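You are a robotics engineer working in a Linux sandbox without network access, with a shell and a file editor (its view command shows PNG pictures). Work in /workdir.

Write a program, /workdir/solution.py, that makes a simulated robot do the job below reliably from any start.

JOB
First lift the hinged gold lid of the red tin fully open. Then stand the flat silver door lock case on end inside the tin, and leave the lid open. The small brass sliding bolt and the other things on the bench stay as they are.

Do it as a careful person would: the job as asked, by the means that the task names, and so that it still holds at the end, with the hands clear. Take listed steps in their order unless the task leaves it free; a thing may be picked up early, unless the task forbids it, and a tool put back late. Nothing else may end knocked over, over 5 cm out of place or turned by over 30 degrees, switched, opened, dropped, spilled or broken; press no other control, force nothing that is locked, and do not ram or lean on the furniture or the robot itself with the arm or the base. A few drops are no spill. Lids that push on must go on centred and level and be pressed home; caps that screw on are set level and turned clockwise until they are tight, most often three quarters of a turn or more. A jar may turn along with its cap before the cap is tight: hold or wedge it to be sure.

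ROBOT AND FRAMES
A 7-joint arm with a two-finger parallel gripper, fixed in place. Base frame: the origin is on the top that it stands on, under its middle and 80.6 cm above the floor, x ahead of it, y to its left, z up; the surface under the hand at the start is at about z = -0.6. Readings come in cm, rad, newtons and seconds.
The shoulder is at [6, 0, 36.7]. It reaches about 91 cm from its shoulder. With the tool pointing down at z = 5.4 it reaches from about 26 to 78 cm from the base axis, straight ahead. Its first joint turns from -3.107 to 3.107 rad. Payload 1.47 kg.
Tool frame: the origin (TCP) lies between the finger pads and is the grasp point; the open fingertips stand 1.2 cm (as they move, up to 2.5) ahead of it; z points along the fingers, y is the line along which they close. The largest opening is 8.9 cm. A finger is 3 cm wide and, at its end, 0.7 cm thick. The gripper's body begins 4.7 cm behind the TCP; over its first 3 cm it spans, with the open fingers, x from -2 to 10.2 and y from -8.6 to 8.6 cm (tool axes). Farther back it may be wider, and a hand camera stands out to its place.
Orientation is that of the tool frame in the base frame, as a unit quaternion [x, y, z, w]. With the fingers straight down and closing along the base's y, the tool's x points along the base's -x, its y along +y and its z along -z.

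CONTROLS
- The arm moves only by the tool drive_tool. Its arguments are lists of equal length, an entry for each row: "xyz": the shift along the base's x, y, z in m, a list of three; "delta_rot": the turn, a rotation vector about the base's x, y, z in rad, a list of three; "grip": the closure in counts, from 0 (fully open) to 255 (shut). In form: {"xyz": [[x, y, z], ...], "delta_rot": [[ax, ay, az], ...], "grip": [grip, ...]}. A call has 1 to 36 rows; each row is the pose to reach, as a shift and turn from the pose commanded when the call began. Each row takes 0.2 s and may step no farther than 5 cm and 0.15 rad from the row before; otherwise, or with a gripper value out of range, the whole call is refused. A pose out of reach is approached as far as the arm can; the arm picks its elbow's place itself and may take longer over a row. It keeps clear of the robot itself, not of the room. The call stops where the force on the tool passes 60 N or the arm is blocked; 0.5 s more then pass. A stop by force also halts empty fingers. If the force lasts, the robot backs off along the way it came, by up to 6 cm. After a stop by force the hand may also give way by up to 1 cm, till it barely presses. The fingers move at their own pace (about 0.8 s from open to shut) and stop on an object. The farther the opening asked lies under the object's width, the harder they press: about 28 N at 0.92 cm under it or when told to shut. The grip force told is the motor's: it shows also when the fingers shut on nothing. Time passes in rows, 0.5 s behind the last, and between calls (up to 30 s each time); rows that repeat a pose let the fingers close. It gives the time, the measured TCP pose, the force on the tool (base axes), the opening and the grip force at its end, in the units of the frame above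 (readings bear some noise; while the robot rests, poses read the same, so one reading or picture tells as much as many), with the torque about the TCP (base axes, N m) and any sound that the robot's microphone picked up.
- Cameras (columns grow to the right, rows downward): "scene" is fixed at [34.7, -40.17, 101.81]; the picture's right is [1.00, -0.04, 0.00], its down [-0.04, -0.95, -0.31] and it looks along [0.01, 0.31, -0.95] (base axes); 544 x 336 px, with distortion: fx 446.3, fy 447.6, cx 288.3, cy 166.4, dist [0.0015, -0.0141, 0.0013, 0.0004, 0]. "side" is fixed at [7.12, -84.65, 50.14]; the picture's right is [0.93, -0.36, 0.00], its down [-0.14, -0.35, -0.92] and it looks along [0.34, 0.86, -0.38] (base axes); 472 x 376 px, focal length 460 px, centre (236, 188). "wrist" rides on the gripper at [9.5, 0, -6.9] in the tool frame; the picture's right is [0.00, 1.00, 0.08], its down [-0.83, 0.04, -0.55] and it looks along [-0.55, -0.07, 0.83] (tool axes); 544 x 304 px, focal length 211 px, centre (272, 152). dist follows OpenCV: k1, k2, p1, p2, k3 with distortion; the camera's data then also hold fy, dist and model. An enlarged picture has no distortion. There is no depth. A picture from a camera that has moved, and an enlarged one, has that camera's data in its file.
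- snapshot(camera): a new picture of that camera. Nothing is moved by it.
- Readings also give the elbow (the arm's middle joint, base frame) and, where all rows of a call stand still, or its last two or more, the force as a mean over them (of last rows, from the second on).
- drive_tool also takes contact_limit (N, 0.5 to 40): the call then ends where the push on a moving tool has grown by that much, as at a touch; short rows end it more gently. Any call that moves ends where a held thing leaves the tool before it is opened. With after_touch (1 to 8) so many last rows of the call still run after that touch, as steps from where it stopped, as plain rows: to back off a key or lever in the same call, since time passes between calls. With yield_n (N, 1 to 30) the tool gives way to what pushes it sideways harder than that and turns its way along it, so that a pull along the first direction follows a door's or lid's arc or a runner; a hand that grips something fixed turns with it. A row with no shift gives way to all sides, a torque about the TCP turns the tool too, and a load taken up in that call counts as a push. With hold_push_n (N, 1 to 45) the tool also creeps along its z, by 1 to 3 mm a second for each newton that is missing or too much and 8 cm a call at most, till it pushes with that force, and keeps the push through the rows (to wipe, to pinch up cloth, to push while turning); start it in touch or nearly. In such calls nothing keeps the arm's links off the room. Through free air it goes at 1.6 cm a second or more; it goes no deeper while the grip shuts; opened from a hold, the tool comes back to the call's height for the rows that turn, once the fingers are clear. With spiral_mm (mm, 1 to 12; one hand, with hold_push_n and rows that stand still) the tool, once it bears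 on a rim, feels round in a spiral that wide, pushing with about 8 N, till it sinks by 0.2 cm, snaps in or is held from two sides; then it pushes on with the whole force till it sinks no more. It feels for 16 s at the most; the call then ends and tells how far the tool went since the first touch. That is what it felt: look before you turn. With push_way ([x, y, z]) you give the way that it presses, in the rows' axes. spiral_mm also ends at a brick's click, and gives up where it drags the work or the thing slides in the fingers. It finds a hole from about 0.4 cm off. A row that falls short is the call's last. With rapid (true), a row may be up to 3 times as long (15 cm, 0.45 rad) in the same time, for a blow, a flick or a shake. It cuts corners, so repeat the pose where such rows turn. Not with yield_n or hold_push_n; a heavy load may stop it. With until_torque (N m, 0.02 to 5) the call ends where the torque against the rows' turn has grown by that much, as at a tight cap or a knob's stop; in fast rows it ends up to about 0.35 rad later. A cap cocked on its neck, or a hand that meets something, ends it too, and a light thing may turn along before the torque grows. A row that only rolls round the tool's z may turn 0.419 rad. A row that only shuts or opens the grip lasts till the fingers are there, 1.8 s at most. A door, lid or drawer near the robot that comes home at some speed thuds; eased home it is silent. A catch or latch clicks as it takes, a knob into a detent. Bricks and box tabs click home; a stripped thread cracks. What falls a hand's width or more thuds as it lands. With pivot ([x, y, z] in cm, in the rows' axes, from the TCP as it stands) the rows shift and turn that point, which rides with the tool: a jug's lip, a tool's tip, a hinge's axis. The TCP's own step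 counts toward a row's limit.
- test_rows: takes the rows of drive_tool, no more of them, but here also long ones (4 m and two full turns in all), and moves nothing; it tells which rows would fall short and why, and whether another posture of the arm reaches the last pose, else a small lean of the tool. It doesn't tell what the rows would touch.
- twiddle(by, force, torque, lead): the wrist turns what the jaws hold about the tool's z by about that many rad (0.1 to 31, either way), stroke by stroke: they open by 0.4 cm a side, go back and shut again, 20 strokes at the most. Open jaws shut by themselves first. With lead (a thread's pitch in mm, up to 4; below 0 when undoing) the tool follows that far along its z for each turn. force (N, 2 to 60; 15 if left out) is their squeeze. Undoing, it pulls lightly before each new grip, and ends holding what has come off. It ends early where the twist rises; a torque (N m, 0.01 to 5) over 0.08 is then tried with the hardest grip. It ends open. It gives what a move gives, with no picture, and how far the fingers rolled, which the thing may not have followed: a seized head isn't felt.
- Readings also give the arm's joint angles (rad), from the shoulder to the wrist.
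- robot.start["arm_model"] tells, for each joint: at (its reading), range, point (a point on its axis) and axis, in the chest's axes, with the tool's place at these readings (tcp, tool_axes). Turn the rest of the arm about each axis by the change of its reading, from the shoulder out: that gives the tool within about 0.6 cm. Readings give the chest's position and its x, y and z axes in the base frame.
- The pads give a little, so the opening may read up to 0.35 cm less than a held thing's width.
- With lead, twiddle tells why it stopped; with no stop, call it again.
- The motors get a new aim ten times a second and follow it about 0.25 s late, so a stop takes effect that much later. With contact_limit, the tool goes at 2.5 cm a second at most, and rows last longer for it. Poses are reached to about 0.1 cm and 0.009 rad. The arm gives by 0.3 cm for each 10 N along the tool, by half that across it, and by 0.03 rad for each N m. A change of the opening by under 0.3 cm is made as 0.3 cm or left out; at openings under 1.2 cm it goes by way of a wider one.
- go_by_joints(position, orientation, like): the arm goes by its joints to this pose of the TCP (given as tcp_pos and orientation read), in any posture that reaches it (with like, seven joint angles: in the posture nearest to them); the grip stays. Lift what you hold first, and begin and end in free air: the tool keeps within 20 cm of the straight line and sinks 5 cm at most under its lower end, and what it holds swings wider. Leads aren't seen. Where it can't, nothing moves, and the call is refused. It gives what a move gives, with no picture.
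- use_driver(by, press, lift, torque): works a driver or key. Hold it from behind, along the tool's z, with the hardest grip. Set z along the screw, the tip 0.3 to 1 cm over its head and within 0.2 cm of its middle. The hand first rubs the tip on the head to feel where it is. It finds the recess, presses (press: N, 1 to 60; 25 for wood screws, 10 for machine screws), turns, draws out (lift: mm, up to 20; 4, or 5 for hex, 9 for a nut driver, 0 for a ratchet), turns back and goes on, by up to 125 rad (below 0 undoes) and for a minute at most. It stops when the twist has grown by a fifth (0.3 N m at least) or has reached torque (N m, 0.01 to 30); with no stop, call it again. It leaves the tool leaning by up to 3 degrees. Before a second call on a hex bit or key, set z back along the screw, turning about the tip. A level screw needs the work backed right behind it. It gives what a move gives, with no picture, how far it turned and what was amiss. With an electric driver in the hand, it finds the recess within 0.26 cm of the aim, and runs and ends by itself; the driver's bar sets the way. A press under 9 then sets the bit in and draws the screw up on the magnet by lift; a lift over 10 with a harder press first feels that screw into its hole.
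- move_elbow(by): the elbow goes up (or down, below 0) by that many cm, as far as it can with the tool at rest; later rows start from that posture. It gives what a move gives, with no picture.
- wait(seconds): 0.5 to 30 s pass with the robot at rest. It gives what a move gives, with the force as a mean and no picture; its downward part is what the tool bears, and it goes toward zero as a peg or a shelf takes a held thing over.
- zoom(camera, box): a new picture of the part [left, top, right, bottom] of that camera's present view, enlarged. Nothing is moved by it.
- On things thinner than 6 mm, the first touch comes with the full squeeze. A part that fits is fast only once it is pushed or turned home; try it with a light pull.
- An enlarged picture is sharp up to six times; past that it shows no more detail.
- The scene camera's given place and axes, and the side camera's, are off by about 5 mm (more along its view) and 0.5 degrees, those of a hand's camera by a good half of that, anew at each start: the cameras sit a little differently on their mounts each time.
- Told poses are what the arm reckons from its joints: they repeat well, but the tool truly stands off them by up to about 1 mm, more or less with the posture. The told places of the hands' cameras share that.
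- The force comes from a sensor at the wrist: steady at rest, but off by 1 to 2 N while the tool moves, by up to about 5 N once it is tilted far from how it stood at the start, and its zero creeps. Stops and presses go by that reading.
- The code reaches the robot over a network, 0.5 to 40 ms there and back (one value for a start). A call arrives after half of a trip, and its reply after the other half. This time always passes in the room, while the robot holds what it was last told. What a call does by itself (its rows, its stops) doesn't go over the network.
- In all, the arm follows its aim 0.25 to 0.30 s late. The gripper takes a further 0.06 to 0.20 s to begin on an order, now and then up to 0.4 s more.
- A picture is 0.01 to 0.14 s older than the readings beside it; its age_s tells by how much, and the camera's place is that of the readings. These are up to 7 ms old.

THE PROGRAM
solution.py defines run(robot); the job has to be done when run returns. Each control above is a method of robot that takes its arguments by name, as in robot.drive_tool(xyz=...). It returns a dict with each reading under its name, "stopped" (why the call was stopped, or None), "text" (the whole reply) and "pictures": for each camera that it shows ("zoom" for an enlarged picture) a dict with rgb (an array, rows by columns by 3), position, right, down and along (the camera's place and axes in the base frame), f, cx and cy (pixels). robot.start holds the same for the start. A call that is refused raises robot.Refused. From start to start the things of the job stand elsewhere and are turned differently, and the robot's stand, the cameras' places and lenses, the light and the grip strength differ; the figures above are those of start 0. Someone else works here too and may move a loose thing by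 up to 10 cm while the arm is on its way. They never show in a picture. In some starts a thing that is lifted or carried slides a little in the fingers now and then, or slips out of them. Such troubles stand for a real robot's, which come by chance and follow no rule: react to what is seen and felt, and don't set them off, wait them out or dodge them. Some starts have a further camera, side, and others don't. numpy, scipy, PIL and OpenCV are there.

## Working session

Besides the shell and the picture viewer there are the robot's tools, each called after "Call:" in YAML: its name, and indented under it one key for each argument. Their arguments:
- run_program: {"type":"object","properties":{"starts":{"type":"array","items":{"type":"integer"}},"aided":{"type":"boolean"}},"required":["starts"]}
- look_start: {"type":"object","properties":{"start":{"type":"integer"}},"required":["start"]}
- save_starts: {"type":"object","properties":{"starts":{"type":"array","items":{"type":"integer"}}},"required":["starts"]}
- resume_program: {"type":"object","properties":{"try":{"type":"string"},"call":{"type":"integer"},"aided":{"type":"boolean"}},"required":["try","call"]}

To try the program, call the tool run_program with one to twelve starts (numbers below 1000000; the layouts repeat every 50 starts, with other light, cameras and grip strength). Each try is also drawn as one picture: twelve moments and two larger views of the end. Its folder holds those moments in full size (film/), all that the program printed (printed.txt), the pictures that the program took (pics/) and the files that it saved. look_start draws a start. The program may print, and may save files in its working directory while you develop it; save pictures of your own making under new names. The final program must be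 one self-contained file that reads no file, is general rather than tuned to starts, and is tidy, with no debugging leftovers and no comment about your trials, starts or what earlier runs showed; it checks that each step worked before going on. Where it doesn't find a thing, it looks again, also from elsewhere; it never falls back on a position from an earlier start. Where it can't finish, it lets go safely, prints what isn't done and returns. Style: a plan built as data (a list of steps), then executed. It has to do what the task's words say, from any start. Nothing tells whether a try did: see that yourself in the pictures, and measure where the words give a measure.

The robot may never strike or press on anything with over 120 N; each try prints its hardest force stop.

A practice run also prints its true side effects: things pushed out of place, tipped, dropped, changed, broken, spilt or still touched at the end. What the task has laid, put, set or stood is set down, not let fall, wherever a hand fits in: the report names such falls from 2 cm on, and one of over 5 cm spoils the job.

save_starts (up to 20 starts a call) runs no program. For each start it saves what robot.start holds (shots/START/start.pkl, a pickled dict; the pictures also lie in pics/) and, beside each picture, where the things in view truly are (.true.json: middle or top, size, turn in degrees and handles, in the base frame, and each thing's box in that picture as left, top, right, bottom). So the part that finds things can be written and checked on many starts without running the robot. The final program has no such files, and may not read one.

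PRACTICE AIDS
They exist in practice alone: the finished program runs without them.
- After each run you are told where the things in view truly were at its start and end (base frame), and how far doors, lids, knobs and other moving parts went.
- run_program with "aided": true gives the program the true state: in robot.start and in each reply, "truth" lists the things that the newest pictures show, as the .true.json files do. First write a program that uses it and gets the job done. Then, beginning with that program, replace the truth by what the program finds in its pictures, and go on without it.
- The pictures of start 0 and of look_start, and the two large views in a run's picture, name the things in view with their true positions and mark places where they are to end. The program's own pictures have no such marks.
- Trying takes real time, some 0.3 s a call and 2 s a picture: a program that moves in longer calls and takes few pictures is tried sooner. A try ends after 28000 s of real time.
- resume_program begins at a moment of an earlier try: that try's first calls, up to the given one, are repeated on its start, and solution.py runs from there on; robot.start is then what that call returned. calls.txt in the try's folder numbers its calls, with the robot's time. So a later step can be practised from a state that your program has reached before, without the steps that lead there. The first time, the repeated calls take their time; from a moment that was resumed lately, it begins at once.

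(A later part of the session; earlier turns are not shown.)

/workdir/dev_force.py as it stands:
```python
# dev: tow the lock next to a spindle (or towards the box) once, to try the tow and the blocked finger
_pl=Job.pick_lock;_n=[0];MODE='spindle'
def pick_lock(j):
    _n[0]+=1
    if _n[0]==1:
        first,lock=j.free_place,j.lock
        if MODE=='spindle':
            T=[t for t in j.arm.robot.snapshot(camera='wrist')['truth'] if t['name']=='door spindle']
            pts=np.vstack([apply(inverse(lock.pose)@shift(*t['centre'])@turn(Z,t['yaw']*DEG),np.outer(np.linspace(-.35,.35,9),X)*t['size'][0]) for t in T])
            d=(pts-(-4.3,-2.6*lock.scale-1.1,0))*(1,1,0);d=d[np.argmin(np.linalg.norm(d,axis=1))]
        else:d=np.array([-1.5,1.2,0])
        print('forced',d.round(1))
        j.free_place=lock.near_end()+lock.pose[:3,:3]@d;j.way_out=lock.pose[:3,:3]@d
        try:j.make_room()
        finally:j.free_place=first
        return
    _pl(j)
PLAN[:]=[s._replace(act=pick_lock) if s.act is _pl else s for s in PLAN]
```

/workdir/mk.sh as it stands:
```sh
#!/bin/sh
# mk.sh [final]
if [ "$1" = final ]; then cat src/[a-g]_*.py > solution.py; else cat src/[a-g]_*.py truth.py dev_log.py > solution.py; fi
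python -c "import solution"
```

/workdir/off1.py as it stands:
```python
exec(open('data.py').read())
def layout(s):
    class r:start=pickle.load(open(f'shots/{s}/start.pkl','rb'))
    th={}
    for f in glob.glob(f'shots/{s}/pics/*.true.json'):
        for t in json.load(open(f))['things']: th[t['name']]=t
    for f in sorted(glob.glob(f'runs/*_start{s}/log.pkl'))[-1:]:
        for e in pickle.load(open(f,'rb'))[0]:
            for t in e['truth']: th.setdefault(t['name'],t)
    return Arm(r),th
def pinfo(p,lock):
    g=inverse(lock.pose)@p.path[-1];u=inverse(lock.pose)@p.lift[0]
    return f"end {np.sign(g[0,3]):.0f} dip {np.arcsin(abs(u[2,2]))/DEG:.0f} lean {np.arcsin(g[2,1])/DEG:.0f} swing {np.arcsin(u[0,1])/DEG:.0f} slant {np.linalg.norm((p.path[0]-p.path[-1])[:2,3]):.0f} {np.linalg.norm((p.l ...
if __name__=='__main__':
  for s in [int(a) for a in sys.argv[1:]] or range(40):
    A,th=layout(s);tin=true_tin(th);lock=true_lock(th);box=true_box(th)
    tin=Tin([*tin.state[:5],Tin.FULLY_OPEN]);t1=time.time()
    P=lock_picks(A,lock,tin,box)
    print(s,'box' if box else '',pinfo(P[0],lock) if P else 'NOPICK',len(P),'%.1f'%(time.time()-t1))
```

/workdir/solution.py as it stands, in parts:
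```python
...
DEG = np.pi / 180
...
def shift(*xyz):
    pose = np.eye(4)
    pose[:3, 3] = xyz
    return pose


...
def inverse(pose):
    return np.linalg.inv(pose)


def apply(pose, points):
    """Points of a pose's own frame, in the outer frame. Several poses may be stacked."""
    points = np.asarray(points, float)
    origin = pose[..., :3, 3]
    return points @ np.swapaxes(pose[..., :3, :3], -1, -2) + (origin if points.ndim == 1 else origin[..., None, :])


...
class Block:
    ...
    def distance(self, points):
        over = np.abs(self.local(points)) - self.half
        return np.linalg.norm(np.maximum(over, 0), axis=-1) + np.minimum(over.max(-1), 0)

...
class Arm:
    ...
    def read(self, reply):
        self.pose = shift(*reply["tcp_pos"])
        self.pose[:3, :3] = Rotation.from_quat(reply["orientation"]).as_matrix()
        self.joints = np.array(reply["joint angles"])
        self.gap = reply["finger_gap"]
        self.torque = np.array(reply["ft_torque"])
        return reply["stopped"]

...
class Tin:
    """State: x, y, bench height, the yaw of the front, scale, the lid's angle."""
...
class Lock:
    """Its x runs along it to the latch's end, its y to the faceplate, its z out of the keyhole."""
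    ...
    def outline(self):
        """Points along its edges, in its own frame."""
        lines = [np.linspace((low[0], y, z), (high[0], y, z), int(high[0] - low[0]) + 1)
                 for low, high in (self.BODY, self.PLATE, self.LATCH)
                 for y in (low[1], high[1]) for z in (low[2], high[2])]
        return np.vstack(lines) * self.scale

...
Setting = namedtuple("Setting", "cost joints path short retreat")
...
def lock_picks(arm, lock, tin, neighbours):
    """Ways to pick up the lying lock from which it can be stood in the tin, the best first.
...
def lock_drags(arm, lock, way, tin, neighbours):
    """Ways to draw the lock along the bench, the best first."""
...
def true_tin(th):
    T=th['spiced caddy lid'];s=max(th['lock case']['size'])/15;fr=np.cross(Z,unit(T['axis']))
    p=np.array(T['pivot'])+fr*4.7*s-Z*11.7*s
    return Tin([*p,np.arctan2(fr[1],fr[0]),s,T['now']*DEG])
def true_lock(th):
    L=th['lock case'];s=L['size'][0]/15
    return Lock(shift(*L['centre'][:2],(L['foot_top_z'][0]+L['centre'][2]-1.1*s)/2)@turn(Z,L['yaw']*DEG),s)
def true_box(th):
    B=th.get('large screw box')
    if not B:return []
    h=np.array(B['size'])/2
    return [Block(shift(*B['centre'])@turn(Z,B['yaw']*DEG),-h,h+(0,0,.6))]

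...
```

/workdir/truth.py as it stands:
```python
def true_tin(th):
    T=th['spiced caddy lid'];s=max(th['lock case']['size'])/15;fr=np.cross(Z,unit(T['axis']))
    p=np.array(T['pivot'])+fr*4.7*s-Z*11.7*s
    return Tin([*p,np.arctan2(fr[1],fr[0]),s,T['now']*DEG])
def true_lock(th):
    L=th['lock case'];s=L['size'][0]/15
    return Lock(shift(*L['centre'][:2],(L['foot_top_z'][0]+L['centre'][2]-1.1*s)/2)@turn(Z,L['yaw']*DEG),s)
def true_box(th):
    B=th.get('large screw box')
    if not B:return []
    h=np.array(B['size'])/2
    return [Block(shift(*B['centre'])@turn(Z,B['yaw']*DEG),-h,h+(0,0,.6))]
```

Call:
run_program:
  starts: [124,60,82]
  aided: true

```text
start 124: the program ran to its end; ended at 123 s after 86 calls; force stops 0; side effects: none; picture: runs/036_start124/film.png
truly, at the start (base frame, cm): spiced caddy lid middle [68.2, -8.7, 12.4], turned to 7.7 degrees (shut 0.0, open 105.0); lock case middle [75.9, 39.1, 0.2], turned 34.0 degrees
truly, at the end (base frame, cm): spiced caddy lid middle [62.9, -4.5, 16.2], turned to 105.0 degrees (shut 0.0, open 105.0); lock case middle [75.9, 39.1, 0.2], turned 34.0 degrees; digital caliper middle [55.8, 11.4, -0.5], turned -7.0 degrees; caliper jaw middle [49.8, 13.4, -0.3], slid to -0.0 (shut 0.0, open 11.0); sliding clamp middle [54.9, 20.9, 0.1], turned -7.0 degrees; blue clamp jaw middle [53.3, 22.2, 0.1], slid to -3.62 (shut -3.6, open 11.4); spiced tea caddy middle [68.0, -8.7, 5.1], turned 51.0 degrees; gauge fence middle [48.6, 29.9, 1.0], slid to 0.0 (shut 0.0, open 7.4); bolt knob middle [63.7, 29.7, 0.4], slid to -0.0 (shut 0.0, open 3.2); pencil gauge middle [45.9, 30.2, 0.9], turned -7.0 degrees; barrel bolt middle [64.2, 29.4, 0.0], turned -23.0 degrees; top leg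 of the rule middle [31.1, 14.6, 0.1], turned to 0.0 degrees (shut 0.0, open 180.0); red clamp jaw middle [30.3, 23.4, 0.1], slid to -3.62 (shut -3.6, open 11.4); strap hinge leaf middle [48.0, 37.5, -0.8], turned to -0.0 degrees (shut 0.0, open 175.0); sliding clamp middle [31.8, 22.1, 0.1], turned -7.0 degrees; strap hinge middle [40.9, 38.4, -0.8], turned -7.0 degrees
truly, parts that move: spiced caddy lid turns from 0 (shut) to 105 (open) degrees: 7.7 at the start, 7.6 to 105 on the way, 105 at the end; caliper jaw slides from 0 (shut) to 110 (open) mm: -0 at the start, -0 to -0 on the way, -0 at the end; blue clamp jaw slides from -36 (shut) to 114 (open) mm: -36.2 at the start, -36.2 to -36.2 on the way, -36.2 at the end; top leg of the rule turns from 0 (shut) to 180 (open) degrees: 0 at the start, 0 to 0 on the way, 0 at the end; bolt knob slides from 0 (shut) to 32 (open) mm: -0 at the start, -0 to -0 on the way, -0 at the end; gauge fence slides from 0 (shut) to 74 (open) mm: 0 at the start, 0 to 0 on the way, 0 at the end; red clamp jaw slides from -36 (shut) to 114 (open) mm: -36.2 at the start, -36.2 to -36.2 on the way, -36.2 at the end; strap hinge leaf turns from 0 (shut) to 175 (open) degrees: -0 at the start, -0 to -0 on the way, -0 at the end
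    return _nx.concatenate(arrs, 0, dtype=dtype, casting=casting)
           ~~~~~~~~~~~~~~~^^^^^^^^^^^^^^^^^^^^^^^^^^^^^^^^^^^^^^^
ValueError: need at least one array to concatenate

start 60: the program ran to its end; ended at 391 s after 265 calls; force stops 0; side effects: none; picture: runs/036_start60/film.png
truly, at the start (base frame, cm): spiced caddy lid middle [37.7, 14.6, 12.7], turned to 5.3 degrees (shut 0.0, open 105.0); lock case middle [30.9, 47.1, 0.7], turned 34.0 degrees; spiced tea caddy middle [37.7, 14.7, 5.6], turned -65.0 degrees
truly, at the end (base frame, cm): spiced caddy lid middle [43.8, 17.4, 16.7], turned to 105.0 degrees (shut 0.0, open 105.0); lock case middle [36.4, 13.7, 7.9], turned -10.0 degrees; inside of the spiced caddy top [37.7, 14.6, -0.3], turned -65.0 degrees; spiced tea caddy middle [37.7, 14.6, 5.6], turned -65.0 degrees; lock latch middle [39.3, 14.8, 5.1], slid to -0.0 (shut 0.0, open 1.2); digital caliper middle [16.9, 16.2, 0.0], turned -1.0 degrees; caliper jaw middle [10.8, 17.6, 0.2], slid to -0.0 (shut 0.0, open 11.0); bolt knob middle [18.0, 36.8, 0.9], slid to -0.0 (shut 0.0, open 3.2); blue clamp jaw middle [9.8, 27.6, 0.5], slid to -3.64 (shut -3.6, open 11.4); barrel bolt middle [18.5, 36.5, 0.5], turned -24.0 degrees; sliding clamp middle [11.5, 26.5, 0.5], turned -1.0 degrees; door spindle middle [34.7, 43.5, -0.1], turned 39.0 degrees; door spindle middle [40.0, 41.5, -0.1], turned 72.0 degrees; pencil gauge middle [1.2, 36.6, 1.5], turned -10.0 degrees; grinding disc middle [18.6, 59.6, 8.6], turned 21.0 degrees; strap hinge leaf middle [5.6, 49.7, -0.3], turned to -0.0 degrees (shut 0.0, open 175.0)
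truly, parts that move: spiced caddy lid turns from 0 (shut) to 105 (open) degrees: 5.3 at the start, 4.6 to 105 on the way, 105 at the end; caliper jaw slides from 0 (shut) to 110 (open) mm: -0 at the start, -0 to -0 on the way, -0 at the end; bolt knob slides from 0 (shut) to 32 (open) mm: -0 at the start, -0 to -0 on the way, -0 at the end; blue clamp jaw slides from -36 (shut) to 114 (open) mm: -36.4 at the start, -36.4 to -36.4 on the way, -36.4 at the end; gauge fence slides from 0 (shut) to 80 (open) mm: 0 at the start, 0 to 0 on the way, 0 at the end; lock latch slides from 0 (shut) to 12 (open) mm: -0 at the start, -0 to -0 on the way, -0 at the end; strap hinge leaf turns from 0 (shut) to 175 (open) degrees: -0 at the start, -0 to -0 on the way, -0 at the end
forced [ 1.2 -1.6  0. ]
Could not pick up the lock case: the hand came down on something
Done: the lid is open and the lock case stands in the tin.

start 82: the program ran to its end; ended at 439 s after 292 calls; force stops 0; side effects: none; picture: runs/036_start82/film.png
truly, at the start (base frame, cm): spiced caddy lid middle [18.2, -48.6, 10.9], turned to -0.0 degrees (shut 0.0, open 105.0); lock case middle [49.7, -45.7, 0.3], turned -48.0 degrees; spiced tea caddy middle [18.2, -48.7, 4.8], turned 143.0 degrees; digital caliper middle [18.0, -32.6, -0.3], turned -84.0 degrees
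truly, at the end (base frame, cm): spiced caddy lid middle [14.4, -53.6, 15.1], turned to 105.0 degrees (shut 0.0, open 105.0); lock case middle [18.6, -49.1, 6.2], turned 141.0 degrees; inside of the spiced caddy top [18.2, -48.9, -0.6], turned 141.0 degrees; lock latch middle [15.8, -47.1, 4.4], slid to 0.05 (shut 0.0, open 1.1); spiced tea caddy middle [18.2, -48.9, 4.8], turned 141.0 degrees; digital caliper middle [18.0, -32.6, -0.3], turned -84.0 degrees; bolt knob middle [38.4, -38.4, 0.6], slid to -0.0 (shut 0.0, open 3.2); barrel bolt middle [38.5, -39.0, 0.2], turned -80.0 degrees; blue clamp jaw middle [28.0, -27.8, 0.2], slid to -3.56 (shut -3.6, open 11.2); caliper jaw middle [18.6, -26.4, -0.1], slid to -0.0 (shut 0.0, open 11.0); sliding clamp middle [27.1, -29.6, 0.2], turned -84.0 degrees; door spindle middle [45.8, -51.2, -0.4], turned -42.0 degrees; door spindle middle [45.5, -55.6, -0.4], turned -15.0 degrees; gauge fence middle [36.8, -21.3, 1.3], slid to 0.0 (shut 0.0, open 8.2); pencil gauge middle [36.3, -18.3, 1.2], turned -79.0 degrees
truly, parts that move: spiced caddy lid turns from 0 (shut) to 105 (open) degrees: -0 at the start, -0 to 105 on the way, 105 at the end; caliper jaw slides from 0 (shut) to 110 (open) mm: -0 at the start, -0 to -0 on the way, -0 at the end; bolt knob slides from 0 (shut) to 32 (open) mm: -0 at the start, -0 to -0 on the way, -0 at the end; blue clamp jaw slides from -36 (shut) to 112 (open) mm: -35.6 at the start, -35.6 to -35.6 on the way, -35.6 at the end; gauge fence slides from 0 (shut) to 82 (open) mm: 0 at the start, 0 to 0 on the way, 0 at the end; strap hinge leaf turns from 0 (shut) to 175 (open) degrees: -0 at the start, -0 to -0 on the way, -0 at the end; red clamp jaw slides from -36 (shut) to 112 (open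) mm: -35.6 at the start, -35.6 to -35.6 on the way, -35.6 at the end; bevel tongue turns from 0 (shut) to 90 (open) degrees: 0 at the start, 0 to 0 on the way, 0 at the end
forced [ 1.6 -3.3  0. ]
Could not pick up the lock case: the hand came down on something
Could not pick up the lock case: the lock case does not sit in the fingers as it should
Done: the lid is open and the lock case stands in the tin.
```

```bash
cd /workdir && for s in 60 82; do sed -n '/^pick_lock/,$p' runs/036_start$s/dev.txt | grep -v Carton | cut -c1-125 | head -48; echo; done
```

```text
pick_lock #98 136s
>> forced [ 1.2 -1.6  0. ]
  drag c1.8 open 1.5 [ 0.53  0.37 -0.77] 0.0 [ 1.91 -0.63  0.  ]
  [21] Lock 0.48/74 [-0.03  0.03  0.04  0.   -0.   -0.01] err [-0.    0.03  0.12] s-0.010
  gap 0.32
  [22] Lock 0.47/63 [-0.08  0.15  0.01 -0.   -0.    0.01] err [-0.   -0.03  0.08] s-0.010
find_lock #116 161s
  [23] Lock 0.49/77 [32.67 46.44 -0.38  0.62  1.05] err [-0.03 -0.16  0.07] s-0.011
  [24] Lock 0.46/159 [32.7  46.44 -0.24  0.61  1.05] err [ 0.   -0.16  0.21] s-0.012
pick_lock #129 174s
  end -1 dip 55 lean 0 swing 0 c4.9
  [25] Lock 0.47/81 [ 0.1   0.03 -0.02  0.   -0.    0.  ] err [ 0.06 -0.07  0.19] s-0.012
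  [26] Lock 0.46/82 [ 0.1   0.04 -0.08  0.   -0.    0.  ] err [ 0.06 -0.07  0.13] s-0.012
  stop#142 drive_tool in row 14: TOUCH [28.89, 43.8, 2.79] [-0.3, 0.0, 1.3] [-0.01, -0.04, -0.01]
  stop#143 drive_tool in row 3: TOUCH [28.88, 43.8, 2.79] [0.1, 0.2, -0.3] [0.02, -0.03, 0.0]
  left 1.15
  [27] Lock 0.44/79 [ 0.15  0.04 -0.21  0.   -0.    0.  ] err [ 0.11 -0.04  0.  ] s-0.012
  probe [-0.09  0.01  0.01]
>> Could not pick up the lock case: the hand came down on something
find_lock #148 217s
  [28] Lock 0.51/78 [32.67 46.43 -0.35  0.62  1.05] err [-0.03 -0.17  0.11] s-0.008
  [29] Lock 0.44/158 [32.67 46.42 -0.21  0.62  1.04] err [-0.03 -0.18  0.24] s-0.015
make_room #161 231s
  drag c1.8 open 1.5 [ 0.52  0.37 -0.77] 0.0 [-1.78  0.72  0.  ]
  [30] Lock 0.47/74 [ 0.05  0.12 -0.01  0.    0.   -0.  ] err [-0.05 -0.05  0.23] s-0.015
  gap 0.32
  [31] Lock 0.49/62 [ 0.06  0.1  -0.07 -0.   -0.    0.01] err [-0.12 -0.04  0.18] s-0.015
find_lock #178 256s
  [32] Lock 0.52/78 [30.9  47.12 -0.37  0.62  1.05] err [ 0.   -0.18  0.08] s-0.009
  [33] Lock 0.46/159 [30.89 47.11 -0.27  0.62  1.05] err [-0.01 -0.19  0.18] s-0.012
pick_lock #191 270s
  end -1 dip 55 lean 0 swing 0 c4.8
  [34] Lock 0.49/81 [ 0.1   0.03 -0.06  0.   -0.    0.  ] err [ 0.06 -0.11  0.12] s-0.012
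  [35] Lock 0.50/82 [ 0.11  0.04 -0.09  0.   -0.    0.  ] err [ 0.06 -0.09  0.09] s-0.012
  stop#204 drive_tool in row 19: TOUCH [27.11, 44.5, 2.01] [0.0, -0.6, 0.4] [0.07, -0.01, 0.02]
  stop#205 drive_tool in row 3: TOUCH [27.09, 44.42, 2.01] [0.0, -0.4, 0.3] [0.06, 0.02, 0.03]
  left 0.40
  [36] Lock 0.43/75 [ 0.16  0.05 -0.16  0.   -0.    0.  ] err [ 0.09 -0.06  0.02] s-0.012
  gap 5.62
  [37] Lock 0.47/73 [ 0.11 -0.03 -0.09  0.01 -0.03 -0.  ] err [-0.   -0.03 -0.03] s-0.012
stand_lock #212 322s
  c3.6 short 0.0 [-0.14 -0.8  -0.59]
  [38] Lock 0.45/73 [ 0.74  0.04  0.51  0.01 -0.1  -0.  ] err [-0.03 -0.04  0.08] s-0.012
  c1.8 short 0.0 [-0.03 -0.76 -0.65]
  [39] Lock 0.51/71 [ 0.73  0.02  0.34  0.01 -0.11 -0.01] err [ 0.04 -0.13  0.19] s-0.012
  [40] Tin 0.48/48 [37.75 14.65 -0.39  3.57  1.06  1.84] err [-0.03  0.03  0.11 -0.14 -0.02  0.35]
  [41] Tin 0.53/45 [37.75 14.55 -0.41  3.57  1.06  1.83] err [-0.03 -0.06  0.1   0.02 -0.01  0.05]
  stop#234 drive_tool in row 13: TOUCH [38.45, 12.46, 14.01] [-0.7, -0.7, -1.7] [-0.21, -0.19, -0.12]

pick_lock #85 112s
>> forced [ 1.6 -3.3  0. ]
  drag c1.6 open 1.5 [ 0.44 -0.47 -0.77] 0.0 [-1.3  -3.42  0.  ]
  [17] Lock 0.49/70 [-0.07 -0.06 -0.17  0.   -0.   -0.  ] err [-0.01  0.1  -0.02] s0.004
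  gap 0.3
  [18] Lock 0.47/63 [-0.02  0.1  -0.13  0.    0.    0.01] err [0.04 0.04 0.03] s0.004
find_lock #103 140s
  [19] Lock 0.49/71 [ 48.63 -49.04  -0.82   5.47   0.99] err [ 0.13 -0.04 -0.03] s0.008
  [20] Lock 0.41/137 [ 48.61 -49.04  -0.69   5.47   0.99] err [ 0.11 -0.04  0.1 ] s0.006
pick_lock #116 155s
  end -1 dip 45 lean 0 swing 0 c3.7
  [21] Lock 0.49/76 [-0.12 -0.05 -0.18  0.   -0.   -0.  ] err [-0.01  0.01 -0.08] s0.006
  [22] Lock 0.51/77 [-0.12 -0.05 -0.15  0.   -0.   -0.  ] err [-0.01  0.01 -0.05] s0.006
  stop#129 drive_tool in row 14: TOUCH [45.37, -45.66, 2.49] [0.8, -1.6, 0.4] [0.11, 0.12, 0.05]
  stop#130 drive_tool in row 3: TOUCH [45.38, -45.61, 2.48] [0.5, -1.2, 0.7] [0.11, 0.09, 0.07]
  left 1.25
  [23] Lock 0.47/77 [-0.1  -0.03 -0.17  0.   -0.    0.  ] err [ 0.01  0.01 -0.07] s0.006
  probe [-0.08  0.05 -0.02]
>> Could not pick up the lock case: the hand came down on something
find_lock #135 197s
  [24] Lock 0.48/70 [ 48.61 -49.    -0.8    5.46   0.99] err [ 0.11 -0.   -0.01] s0.005
  [25] Lock 0.41/137 [ 48.62 -49.03  -0.78   5.47   0.98] err [ 0.12 -0.03  0.  ] s0.003
make_room #148 212s
  drag c1.6 open 1.5 [ 0.44 -0.47 -0.77] 0.0 [1.18 3.45 0.  ]
  [26] Lock 0.51/71 [-0.16 -0.03 -0.01 -0.   -0.   -0.  ] err [-0.01  0.07 -0.01] s0.003
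  gap 0.3
  [27] Lock 0.54/63 [-0.01  0.07 -0.01 -0.    0.    0.01] err [ 0.05  0.09 -0.01] s0.003
find_lock #165 241s
  [28] Lock 0.49/71 [ 49.89 -45.52  -0.81   5.48   0.99] err [ 0.09  0.08 -0.03] s0.005
  [29] Lock 0.43/138 [ 49.88 -45.56  -0.7    5.48   0.98] err [0.08 0.04 0.08] s0.002
pick_lock #178 256s
  end -1 dip 45 lean 0 swing 0 c3.6
  [30] Lock 0.53/76 [-0.1  -0.04 -0.09  0.   -0.   -0.  ] err [-0.03  0.08 -0.01] s0.002
  [31] Lock 0.51/76 [-0.09 -0.03 -0.21  0.   -0.   -0.  ] err [-0.01  0.08 -0.12] s0.002
  stop#191 drive_tool in row 18: TOUCH [46.55, -42.17, 1.76] [-0.3, -1.2, 0.2] [0.11, -0.01, 0.11]
  stop#192 drive_tool in row 4: TOUCH [46.55, -42.16, 1.75] [-0.3, -1.4, -0.2] [0.12, -0.04, 0.13]
  left 0.53
  [32] Lock 0.50/76 [-0.12 -0.05 -0.11  0.   -0.   -0.  ] err [-0.04  0.09 -0.02] s0.002
  gap 5.14
  stop#197 drive_tool in row 10: the held thing left the tool; the commanded pose is now the measured on [46.46, -42.1, 8.71]
>> Could not pick up the lock case: the lock case does not sit in the fingers as it should
find_tin #200 302s
  [35] Tin 0.49/231 [ 18.34 -48.82  -0.7    0.93   0.98   1.83] err [ 0.15  0.02  0.16  0.77 -0.01  0.05]
find_lock #213 318s
  [36] Lock 0.45/73 [ 49.86 -45.25  -0.7    5.47   0.98] err [0.06 0.05 0.08] s0.001
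  [37] Lock 0.43/139 [ 49.81 -45.21  -0.46   5.47   0.98] err [0.01 0.09 0.31] s-0.005
pick_lock #225 335s
  end -1 dip 40 lean 0 swing 0 c3.9
```

```bash
cd /workdir && python - <<'E'
s=open('dev_force.py').read()
s=s.replace("MODE='spindle'\n","MODE='box'\n").replace("        else:d=np.array([-1.5,1.2,0])\n","""        else:
            for d in sorted([np.array([x,y,0.]) for x in(-3,-1.5,0,1.5,3) for y in(.8,1.6,2.4,3.2)],key=lambda d:-d[1]):
                if not 1.6<np.linalg.norm(d)<4:continue
                l2=Lock(lock.pose@shift(*d),lock.scale)
                if j.neighbours[0].distance(apply(l2.pose,l2.outline())).min()>.3 and lock_drags(j.arm,lock,lock.pose[:3,:3]@d,j.tin,j.neighbours) and not lock_picks(j.arm,l2,j.tin,j.neighbours):break
            else:print('no such place');return
""")
open('dev_force.py','w').write(s)
E
cat > off10.py <<'E'
exec(open('off1.py').read().split("if __name__")[0])
lock_settings=lambda *a:[Setting(3,0,0,0,0)]
for s in map(int,sys.argv[1:]):
    A,th=layout(s);tin=true_tin(th);box=true_box(th);tin=Tin([*tin.state[:5],Tin.FULLY_OPEN]);lock=true_lock(th)
    for d in sorted([np.array([x,y,0.]) for x in(-3,-1.5,0,1.5,3) for y in(.8,1.6,2.4,3.2)],key=lambda d:-d[1]):
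        if not 1.6<np.linalg.norm(d)<4:continue
        l2=Lock(lock.pose@shift(*d),lock.scale)
        if box and box[0].distance(apply(l2.pose,l2.outline())).min()>.3 and (D:=lock_drags(A,lock,lock.pose[:3,:3]@d,tin,box)) and not lock_picks(A,l2,tin,box):
            g=inverse(lock.pose)@D[0].path[3];print(s,d,'%s%.0f x%.0f z%s lean %.0f open %.1f'%('P' if D[0].opening else 'F',D[0].cost,g[0,3],g[:3,2],np.arcsin(g[2,1])/DEG,D[0].opening));break
E
export OMP_NUM_THREADS=1; python off10.py 0 6 7 11 12 15 16 17 19 & python off10.py 20 21 22 27 29 30 31 34 38; wait; ./mk.sh && cat dev_force.py >> solution.py
```

```text
0 [-1.5  2.4  0. ] P8 x-7 z[ 0.64  0.36 -0.68] lean -28 open 2.0
6 [1.5 1.6 0. ] P4 x7 z[ 0.34 -0.   -0.94] lean 0 open 1.5
7 [3.  1.6 0. ] P4 x7 z[ 0.34 -0.   -0.94] lean 0 open 1.5
12 [1.5 3.2 0. ] P7 x8 z[ 0.34  0.44 -0.83] lean -28 open 2.0
15 [3.  1.6 0. ] P10 x8 z[ 0.34  0.23 -0.91] lean -14 open 1.7
17 [3.  1.6 0. ] P7 x6 z[ 0.64  0.36 -0.68] lean -28 open 2.0
20 [1.5 3.2 0. ] P5 x7 z[ 0.34  0.23 -0.91] lean -14 open 1.7
21 [-1.5  3.2  0. ] F22 x-5 z[ 0.56  0.52 -0.64] lean 0 open 0.0
27 [-3.   1.6  0. ] P11 x-6 z[ 0.34  0.44 -0.83] lean -28 open 2.0
29 [3.  1.6 0. ] P5 x8 z[ 0.34  0.23 -0.91] lean -14 open 1.7
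30 [3.  1.6 0. ] P3 x7 z[ 0.34 -0.   -0.94] lean 0 open 1.5
31 [3.  1.6 0. ] F22 x-5 z[ 0.66  0.39 -0.64] lean 0 open 0.0
34 [3.  1.6 0. ] P8 x-7 z[ 0.85  0.13 -0.51] lean -14 open 1.7
```

Call:
run_program:
  starts: [50,62,127,71]
  aided: true

```text
start 50: the program ran to its end; ended at 334 s after 218 calls; force stops 0; side effects: none; picture: runs/037_start50/film.png
truly, at the start (base frame, cm): spiced caddy lid middle [34.5, -29.5, 11.8], turned to 11.7 degrees (shut 0.0, open 105.0); lock case middle [64.1, -5.6, 0.5], turned -6.0 degrees; spiced tea caddy middle [34.5, -29.6, 4.9], turned -24.0 degrees
truly, at the end (base frame, cm): spiced caddy lid middle [37.1, -23.9, 15.0], turned to 104.6 degrees (shut 0.0, open 105.0); lock case middle [34.1, -29.2, 6.2], turned -26.0 degrees; inside of the spiced caddy top [34.5, -29.3, -0.4], turned -26.0 degrees; lock latch middle [37.2, -30.4, 4.5], slid to 0.02 (shut 0.0, open 1.1); spiced tea caddy middle [34.5, -29.3, 4.9], turned -26.0 degrees; digital caliper middle [30.4, -13.7, -0.1], turned -54.0 degrees; caliper jaw middle [27.8, -8.0, 0.1], slid to -0.0 (shut 0.0, open 11.0); blue clamp jaw middle [36.7, -3.1, 0.4], slid to -3.45 (shut -3.4, open 10.8); bolt knob middle [49.7, -7.1, 0.6], slid to -0.0 (shut 0.0, open 2.9); barrel bolt middle [50.0, -7.5, 0.3], turned -43.0 degrees; sliding clamp middle [36.9, -5.0, 0.4], turned -49.0 degrees
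truly, parts that move: spiced caddy lid turns from 0 (shut) to 105 (open) degrees: 11.7 at the start, 11.7 to 105 on the way, 104.6 at the end; bolt knob slides from 0 (shut) to 29 (open) mm: -0 at the start, -0 to -0 on the way, -0 at the end; blue clamp jaw slides from -34 (shut) to 108 (open) mm: -34.5 at the start, -34.5 to -34.5 on the way, -34.5 at the end; caliper jaw slides from 0 (shut) to 110 (open) mm: -0 at the start, -0 to -0 on the way, -0 at the end; gauge fence slides from 0 (shut) to 82 (open) mm: 0 at the start, 0 to 0 on the way, 0 at the end; lock latch slides from 0 (shut) to 11 (open) mm: -0 at the start, -0 to 5.1 on the way, 0.2 at the end; top leg of the rule turns from 0 (shut) to 180 (open) degrees: 0 at the start, 0 to 0 on the way, 0 at the end; third leg of the rule turns from 0 (shut) to 180 (open) degrees: 0 at the start, 0 to 0 on the way, 0 at the end
forced [-1.5  2.4  0. ]
Could not pick up the lock case: the lock case did not follow the fingers
Could not pick up the lock case: there is no room for the hand
Could not make room beside the lock case: the lock case did not follow the fingers
Done: the lid is open and the lock case stands in the tin.

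start 62: the program ran to its end; ended at 319 s after 217 calls; force stops 0; side effects: none; picture: runs/037_start62/film.png
truly, at the start (base frame, cm): spiced caddy lid middle [20.3, -51.6, 13.2], turned to 16.5 degrees (shut 0.0, open 105.0); lock case middle [44.6, -52.9, 0.6], turned -55.0 degrees; grinding disc middle [51.2, -38.7, 9.2], turned -22.0 degrees; gauge fence middle [34.8, -25.5, 1.5], slid to 0.0 (shut 0.0, open 7.9); blue clamp jaw middle [29.0, -28.4, 0.4], slid to -3.45 (shut -3.5, open 10.8); bolt knob middle [35.8, -40.8, 0.8], slid to -0.0 (shut 0.0, open 3.1)
truly, at the end (base frame, cm): spiced caddy lid middle [18.6, -45.9, 16.2], turned to 105.0 degrees (shut 0.0, open 105.0); lock case middle [20.3, -53.8, 7.6], turned 100.0 degrees; inside of the spiced caddy top [20.4, -52.1, -0.4], turned 16.0 degrees; lock latch middle [19.5, -50.8, 4.9], slid to -0.0 (shut 0.0, open 1.1); spiced tea caddy middle [20.4, -52.1, 5.4], turned 16.0 degrees; digital caliper middle [15.2, -35.2, -0.1], turned -92.0 degrees; bolt knob middle [35.8, -40.8, 0.8], slid to -0.0 (shut 0.0, open 3.1); barrel bolt middle [35.7, -41.4, 0.4], turned -100.0 degrees; door spindle middle [40.6, -56.6, -0.1], turned -50.0 degrees; door spindle middle [39.7, -63.2, -0.1], turned -3.0 degrees; caliper jaw middle [16.7, -29.1, 0.2], slid to -0.0 (shut 0.0, open 11.0); blue clamp jaw middle [29.0, -28.4, 0.4], slid to -3.45 (shut -3.5, open 10.8); sliding clamp middle [27.7, -29.8, 0.4], turned -97.0 degrees; grinding disc middle [51.2, -38.7, 9.2], turned -22.0 degrees; gauge fence middle [34.8, -25.5, 1.5], slid to 0.0 (shut 0.0, open 7.9)
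truly, parts that move: spiced caddy lid turns from 0 (shut) to 105 (open) degrees: 16.5 at the start, 16.3 to 105 on the way, 105 at the end; gauge fence slides from 0 (shut) to 79 (open) mm: 0 at the start, 0 to 0 on the way, 0 at the end; blue clamp jaw slides from -35 (shut) to 108 (open) mm: -34.5 at the start, -34.5 to -34.5 on the way, -34.5 at the end; bolt knob slides from 0 (shut) to 31 (open) mm: -0 at the start, -0 to -0 on the way, -0 at the end; steel butt hinge leaf turns from 0 (shut) to 175 (open) degrees: -0 at the start, -0 to -0 on the way, -0 at the end; strap hinge leaf turns from 0 (shut) to 175 (open) degrees: -0 at the start, -0 to -0 on the way, -0 at the end; bevel tongue turns from 0 (shut) to 90 (open) degrees: 0 at the start, 0 to 0 on the way, 0 at the end; brass butt hinge leaf turns from 0 (shut) to 175 (open) degrees: -0 at the start, -0 to -0 on the way, -0 at the end
forced [1.5 3.2 0. ]
Could not pick up the lock case: the lock case did not follow the fingers
Could not pick up the lock case: there is no room for the hand
Could not make room beside the lock case: the lock case did not follow the fingers
Done: the lid is open and the lock case stands in the tin.

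start 127: the program ran to its end; ended at 321 s after 206 calls; force stops 0; side effects: none; picture: runs/037_start127/film.png
truly, at the start (base frame, cm): spiced caddy lid middle [74.5, -41.5, 13.2], turned to 17.7 degrees (shut 0.0, open 105.0); lock case middle [84.0, -19.5, 0.2], turned -7.0 degrees; sliding clamp middle [55.9, -20.0, 0.1], turned -46.0 degrees; gauge fence middle [55.8, -6.6, 1.2], slid to 0.0 (shut 0.0, open 8.4); pencil gauge middle [53.7, -4.3, 1.2], turned -48.0 degrees; blue clamp jaw middle [55.5, -18.0, 0.1], slid to -3.62 (shut -3.6, open 11.4); caliper jaw middle [45.5, -24.2, -0.2], slid to -0.0 (shut 0.0, open 11.0); top leg of the rule middle [32.5, -10.5, 0.2], turned to 0.0 degrees (shut 0.0, open 180.0); red clamp jaw middle [38.5, -2.4, 0.1], slid to -3.62 (shut -3.6, open 11.4); bevel tongue middle [42.6, 2.9, 1.0], turned to 0.0 degrees (shut 0.0, open 90.0); digital caliper middle [49.3, -29.1, -0.4], turned -41.0 degrees; sliding bevel middle [42.6, 2.8, -0.1], turned -71.0 degrees; sliding clamp middle [38.9, -4.4, 0.1], turned -46.0 degrees; steel butt hinge leaf middle [54.3, 5.7, -0.8], turned to -0.0 degrees (shut 0.0, open 175.0); bolt knob middle [67.1, -22.3, 0.4], slid to -0.0 (shut 0.0, open 3.1); strap hinge leaf middle [64.0, -0.8, -0.8], turned to -0.0 degrees (shut 0.0, open 175.0)
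truly, at the end (base frame, cm): spiced caddy lid middle [78.2, -36.5, 16.2], turned to 105.0 degrees (shut 0.0, open 105.0); lock case middle [75.5, -40.9, 7.4], turned -110.0 degrees; inside of the spiced caddy top [74.3, -41.8, -0.7], turned -37.0 degrees; lock latch middle [74.6, -44.0, 4.6], slid to -0.0 (shut 0.0, open 1.2); spiced tea caddy middle [74.3, -41.8, 5.1], turned -37.0 degrees; bolt knob middle [67.1, -22.3, 0.4], slid to -0.0 (shut 0.0, open 3.1); barrel bolt middle [67.6, -22.6, 0.0], turned -36.0 degrees; digital caliper middle [49.3, -29.1, -0.4], turned -41.0 degrees; blue clamp jaw middle [55.5, -18.0, 0.1], slid to -3.62 (shut -3.6, open 11.4); door spindle middle [84.3, -24.7, -0.6], turned -6.0 degrees; caliper jaw middle [45.5, -24.2, -0.2], slid to -0.0 (shut 0.0, open 11.0); door spindle middle [87.7, -28.6, -0.6], turned 24.0 degrees; sliding clamp middle [55.9, -20.0, 0.1], turned -46.0 degrees; grinding disc middle [79.5, -5.8, 7.7], turned 15.0 degrees; gauge fence middle [55.8, -6.6, 1.2], slid to 0.0 (shut 0.0, open 8.4); large screw box middle [81.6, -6.5, 3.2], turned -7.0 degrees
truly, parts that move: spiced caddy lid turns from 0 (shut) to 105 (open) degrees: 17.7 at the start, 17.6 to 105 on the way, 105 at the end; gauge fence slides from 0 (shut) to 84 (open) mm: 0 at the start, 0 to 0 on the way, 0 at the end; blue clamp jaw slides from -36 (shut) to 114 (open) mm: -36.2 at the start, -36.2 to -36.2 on the way, -36.2 at the end; caliper jaw slides from 0 (shut) to 110 (open) mm: -0 at the start, -0 to -0 on the way, -0 at the end; top leg of the rule turns from 0 (shut) to 180 (open) degrees: 0 at the start, 0 to 0 on the way, 0 at the end; red clamp jaw slides from -36 (shut) to 114 (open) mm: -36.2 at the start, -36.2 to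 -36.2 on the way, -36.2 at the end; bevel tongue turns from 0 (shut) to 90 (open) degrees: 0 at the start, 0 to 0 on the way, 0 at the end; steel butt hinge leaf turns from 0 (shut) to 175 (open) degrees: -0 at the start, -0 to -0 on the way, -0 at the end
forced [3.  1.6 0. ]
Could not pick up the lock case: the lock case is not where it was
Done: the lid is open and the lock case stands in the tin.

start 71: the program ran to its end; ended at 331 s after 226 calls; force stops 0; side effects: none; picture: runs/037_start71/film.png
truly, at the start (base frame, cm): spiced caddy lid middle [76.0, 10.1, 11.5], turned to 9.0 degrees (shut 0.0, open 105.0); lock case middle [70.5, 46.5, 0.1], turned 37.0 degrees; pencil gauge middle [36.9, 35.8, 1.0], turned 0.0 degrees; masking film roll middle [33.8, 60.7, 6.2], turned -1.0 degrees; gauge fence middle [39.9, 35.8, 1.1], slid to 0.0 (shut 0.0, open 8.0); bevel tongue middle [22.3, 32.5, 1.1], turned to 0.0 degrees (shut 0.0, open 90.0); steel butt hinge leaf middle [30.9, 43.6, -0.8], turned to -0.0 degrees (shut 0.0, open 175.0); steel butt hinge middle [27.5, 44.6, -0.8], turned -16.0 degrees; sliding bevel middle [22.4, 32.4, -0.1], turned -15.0 degrees; grinding disc middle [55.4, 52.4, 7.7], turned 64.0 degrees; brass butt hinge leaf middle [20.3, 46.8, -0.8], turned to -0.0 degrees (shut 0.0, open 175.0); strap hinge middle [41.9, 43.2, -0.8], turned 0.0 degrees; red clamp jaw middle [25.5, 25.9, 0.1], slid to -3.64 (shut -3.6, open 11.4); brass butt hinge middle [17.3, 46.8, -0.8], turned 0.0 degrees
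truly, at the end (base frame, cm): spiced caddy lid middle [78.2, 16.2, 15.0], turned to 105.0 degrees (shut 0.0, open 105.0); lock case middle [75.9, 10.1, 6.0], turned -22.0 degrees; inside of the spiced caddy top [76.3, 10.4, -0.8], turned -19.0 degrees; spiced tea caddy middle [76.3, 10.4, 4.7], turned -19.0 degrees; lock latch middle [79.1, 9.3, 4.2], slid to 0.18 (shut 0.0, open 1.1); digital caliper middle [54.8, 11.6, -0.5], turned -31.0 degrees; caliper jaw middle [50.2, 15.9, -0.3], slid to -0.0 (shut 0.0, open 11.0); blue clamp jaw middle [48.5, 26.8, 0.1], slid to -3.64 (shut -3.6, open 11.4); sliding clamp middle [50.2, 25.7, 0.1], turned -1.0 degrees; bolt knob middle [57.9, 38.0, 0.2], slid to -0.0 (shut 0.0, open 2.9); barrel bolt middle [58.4, 38.0, -0.1], turned -3.0 degrees; door spindle middle [73.7, 42.4, -0.6], turned 39.0 degrees; door spindle middle [79.3, 41.2, -0.6], turned 76.0 degrees
truly, parts that move: spiced caddy lid turns from 0 (shut) to 105 (open) degrees: 9 at the start, 9 to 105 on the way, 105 at the end; gauge fence slides from 0 (shut) to 80 (open) mm: 0 at the start, 0 to 0 on the way, 0 at the end; bevel tongue turns from 0 (shut) to 90 (open) degrees: 0 at the start, 0 to 0 on the way, 0 at the end; steel butt hinge leaf turns from 0 (shut) to 175 (open) degrees: -0 at the start, -0 to -0 on the way, -0 at the end; brass butt hinge leaf turns from 0 (shut) to 175 (open) degrees: -0 at the start, -0 to -0 on the way, -0 at the end; red clamp jaw slides from -36 (shut) to 114 (open) mm: -36.4 at the start, -36.4 to -36.4 on the way, -36.4 at the end; blue clamp jaw slides from -36 (shut) to 114 (open) mm: -36.4 at the start, -36.4 to -36.4 on the way, -36.4 at the end; top leg of the rule turns from 0 (shut) to 180 (open) degrees: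 0 at the start, 0 to 0 on the way, 0 at the end
forced [-1.5  3.2  0. ]
Could not pick up the lock case: the lock case did not follow the fingers
Could not pick up the lock case: there is no room for the hand
Could not make room beside the lock case: the lock case did not follow the fingers
Done: the lid is open and the lock case stands in the tin.
```

```bash
cd /workdir && for s in 50 62 127 71; do sed -n '/^pick_lock/,/^stand_lock/p' runs/037_start$s/dev.txt | grep -v -e Carton | cut -c1-118 | head -26; echo; done
```

```text
pick_lock #84 126s
>> forced [-1.5  2.4  0. ]
  drag c7.8 open 2.0 [ 0.68  0.29 -0.68] -0.47 [-1.24  2.55  0.  ]
  [16] Lock 0.44/73 [-0.01 -0.1  -0.16 -0.    0.    0.  ] err [-0.13 -0.11 -0.04] s-0.009
  stop#95 drive_tool in row 14: TOUCH [57.38, -3.88, 3.32] [-0.5, -0.7, 0.5] [0.08, -0.02, 0.05]
  gap 0.67
  [17] Lock 0.45/73 [ 0.22 -0.5  -0.13  0.   -0.   -0.03] err [-0.18 -0.09 -0.01] s-0.009
>> Could not pick up the lock case: the lock case did not follow the fingers
find_lock #103 172s
  [18] Lock 0.49/69 [63.01 -3.6  -0.67  6.14  0.96] err [ 0.01 -0.1  -0.12] s0.000
  [19] Lock 0.43/136 [63.   -3.6  -0.61  6.14  0.96] err [ 0.   -0.1  -0.05] s-0.001
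pick_lock #116 190s
>> Could not pick up the lock case: there is no room for the hand
make_room #117 192s
  drag c9.4 open 2.0 [ 0.4   0.39 -0.83] -0.47 [ 1.03 -2.15  0.  ]
  [20] Lock 0.54/74 [-0.07  0.07 -0.22  0.   -0.    0.  ] err [-0.06 -0.02 -0.27] s-0.001
  stop#128 drive_tool in row 12: TOUCH [57.42, -1.74, 3.78] [0.0, -0.3, 0.8] [0.11, 0.04, 0.04]
  stop#129 drive_tool in row 4: TOUCH [57.38, -1.73, 3.76] [-0.5, -0.1, 0.7] [0.06, -0.03, -0.02]
  left 0.85
  gap 0.0
  [21] Lock 0.42/73 [ 0.07  1.27 -0.07 -0.    0.    0.06] err [-0.12  0.1  -0.12] s-0.001
>> Could not make room beside the lock case: the lock case did not follow the fingers
find_lock #136 222s
  [22] Lock 0.53/70 [64.27 -4.64 -0.66 -0.06  0.96] err [-0.13 -0.14 -0.1 ] s-0.002
  [23] Lock 0.43/135 [64.31 -4.62 -0.48  6.21  0.96] err [-0.09 -0.12  0.07] s-0.005
pick_lock #149 238s

pick_lock #86 130s
>> forced [1.5 3.2 0. ]
  drag c6.8 open 2.0 [ 0.56 -0.02 -0.83] -0.47 [3.48 0.62 0.  ]
  [18] Lock 0.40/18 [-0.02 -0.05 -0.01  0.    0.   -0.01] err [-0.15  0.04 -0.09] s0.004
  gap 0.75
  [19] Lock 0.02/1 [-0.1  -0.15 -0.    0.   -0.   -0.01] err [-0.09  0.07 -0.09] s0.004
>> Could not pick up the lock case: the lock case did not follow the fingers
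find_lock #104 159s
  [20] Lock 0.50/77 [ 47.86 -52.29  -0.6    5.31   1.04] err [-0.04  0.01 -0.06] s0.003
  [21] Lock 0.45/150 [ 47.85 -52.28  -0.57   5.31   1.04] err [-0.05  0.02 -0.03] s0.004
pick_lock #117 176s
>> Could not pick up the lock case: there is no room for the hand
make_room #118 178s
  drag c6.6 open 1.7 [ 0.38 -0.15 -0.91] -0.24 [-3.38 -0.62  0.  ]
  [22] Lock 0.34/24 [-0.   -0.06 -0.03  0.    0.   -0.01] err [-0.11 -0.02 -0.06] s0.004
  gap 0.47
  [23] Lock 0.02/1 [-0.06 -0.01  0.01  0.   -0.    0.  ] err [-0.28 -0.06 -0.03] s0.004
>> Could not make room beside the lock case: the lock case did not follow the fingers
find_lock #136 206s
  [24] Lock 0.50/78 [ 44.64 -52.75  -0.58   5.29   1.03] err [-0.06  0.05 -0.04] s0.001
  [25] Lock 0.43/150 [ 44.63 -52.79  -0.63   5.29   1.04] err [-0.07  0.01 -0.08] s0.006
pick_lock #149 222s
  end -1 dip 68 lean -14 swing 14 c14.4
  [26] Lock 0.56/78 [ 0.   -0.02 -0.15  0.   -0.   -0.  ] err [-0.09 -0.01 -0.24] s0.006
  [27] Lock 0.55/75 [-0.03 -0.   -0.15  0.   -0.    0.  ] err [-0.09  0.03 -0.23] s0.006
  stop#162 drive_tool in row 17: TOUCH [41.84, -49.23, 2.68] [-0.2, 0.2, 0.1] [0.02, -0.08, 0.02]

pick_lock #84 122s
>> forced [3.  1.6 0. ]
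  drag c12.9 open 2.5 [ 0.54  0.5  -0.68] -0.47 [3.17 1.24 0.  ]
  [16] Lock 0.50/79 [ 0.02 -0.04 -0.2  -0.    0.   -0.01] err [-0.18  0.01  0.09] s-0.003
  stop#95 drive_tool in row 13: TOUCH [77.07, -17.49, 3.56] [0.2, 0.3, 1.8] [0.02, 0.12, 0.11]
  stop#96 drive_tool in row 4: TOUCH [77.02, -17.52, 3.45] [-0.8, -0.4, 1.4] [0.06, 0.07, 0.1]
  left 0.49
  gap 0.36
  [17] Lock 0.56/71 [ 0.15 -0.14 -0.22  0.   -0.    0.02] err [-0.11 -0.07  0.07] s-0.003
find_lock #102 164s
  [18] Lock 0.53/78 [ 87.1  -18.33  -0.93   6.19   1.06] err [-0.1  -0.03  0.03] s0.004
  [19] Lock 0.47/147 [ 87.1  -18.31  -0.81   6.19   1.06] err [-0.1  -0.01  0.15] s0.002
pick_lock #115 183s
  end -1 dip 55 lean -14 swing 14 c16.7
  [20] Lock -0.12/81 [-0.13 -0.08 -0.08 -0.    0.    0.01] err [9.76 0.92 0.07] s0.002
>> Could not pick up the lock case: the lock case is not where it was
find_lock #126 209s
  [21] Lock 0.54/74 [ 77.11 -19.41  -0.94   6.12   1.06] err [-0.09 -0.11  0.03] s0.005
  [22] Lock 0.47/144 [ 77.14 -19.39  -0.82   6.12   1.06] err [-0.06 -0.09  0.14] s0.003
pick_lock #139 225s
  end -1 dip 45 lean 0 swing 0 c7.6
  [23] Lock 0.49/81 [-0.01  0.08 -0.18  0.    0.   -0.  ] err [-0.05 -0.01 -0.04] s0.003
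  [24] Lock 0.48/80 [-0.    0.08 -0.19  0.   -0.   -0.  ] err [-0.05 -0.01 -0.05] s0.003
  stop#152 drive_tool in row 20: TOUCH [72.56, -18.64, 1.53] [0.0, -0.2, 0.6] [0.02, -0.02, -0.01]
  stop#153 drive_tool in row 4: TOUCH [72.52, -18.61, 1.53] [0.1, -0.1, 0.6] [0.02, -0.01, -0.01]
  left 0.50

pick_lock #85 134s
>> forced [-1.5  3.2  0. ]
  drag c21.5 open 0.0 [ 0.13  0.75 -0.64] 0.0 [-3.11  1.68  0.  ]
  gap 0.0
  [17] Lock 0.46/64 [ 0.03 -0.02 -0.07  0.    0.    0.  ] err [-0.   -0.03  0.07] s0.000
  stop#96 drive_tool in row 14: TOUCH [67.74, 42.63, 3.31] [-1.0, 1.7, 3.3] [-0.4, -0.06, -0.25]
  stop#97 drive_tool in row 4: TOUCH [67.68, 42.6, 3.33] [-1.1, 1.4, 2.9] [-0.34, -0.05, -0.23]
  left 0.54
  gap 0.0
  [18] Lock 0.41/65 [ 0.56 -0.18 -0.08  0.   -0.    0.01] err [ 0.01 -0.07  0.06] s0.000
  gap 0.0
>> Could not pick up the lock case: the lock case did not follow the fingers
find_lock #104 167s
  [19] Lock 0.48/73 [67.42 48.32 -0.99  0.65  0.99] err [ 0.02 -0.08 -0.  ] s0.006
  [20] Lock 0.46/140 [67.41 48.31 -0.95  0.65  0.98] err [ 0.01 -0.09  0.03] s0.001
pick_lock #117 185s
>> Could not pick up the lock case: there is no room for the hand
make_room #118 188s
  drag c21.5 open 0.0 [ 0.13  0.75 -0.64] 0.0 [ 3.03 -1.82  0.  ]
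  gap 0.0
  [21] Lock 0.43/64 [ 0.01 -0.04 -0.03  0.   -0.   -0.  ] err [ 0.04 -0.12 -0.  ] s0.001
  stop#129 drive_tool in row 13: TOUCH [64.64, 44.5, 3.31] [-0.9, 1.7, 3.0] [-0.37, -0.06, -0.24]
  stop#130 drive_tool in row 4: TOUCH [64.59, 44.48, 3.31] [-1.1, 1.7, 3.3] [-0.39, -0.07, -0.25]
  left 0.63
  gap 0.0
  [22] Lock 0.45/64 [ 0.54 -0.07 -0.01  0.   -0.   -0.  ] err [ 0.01 -0.13  0.02] s0.001
```

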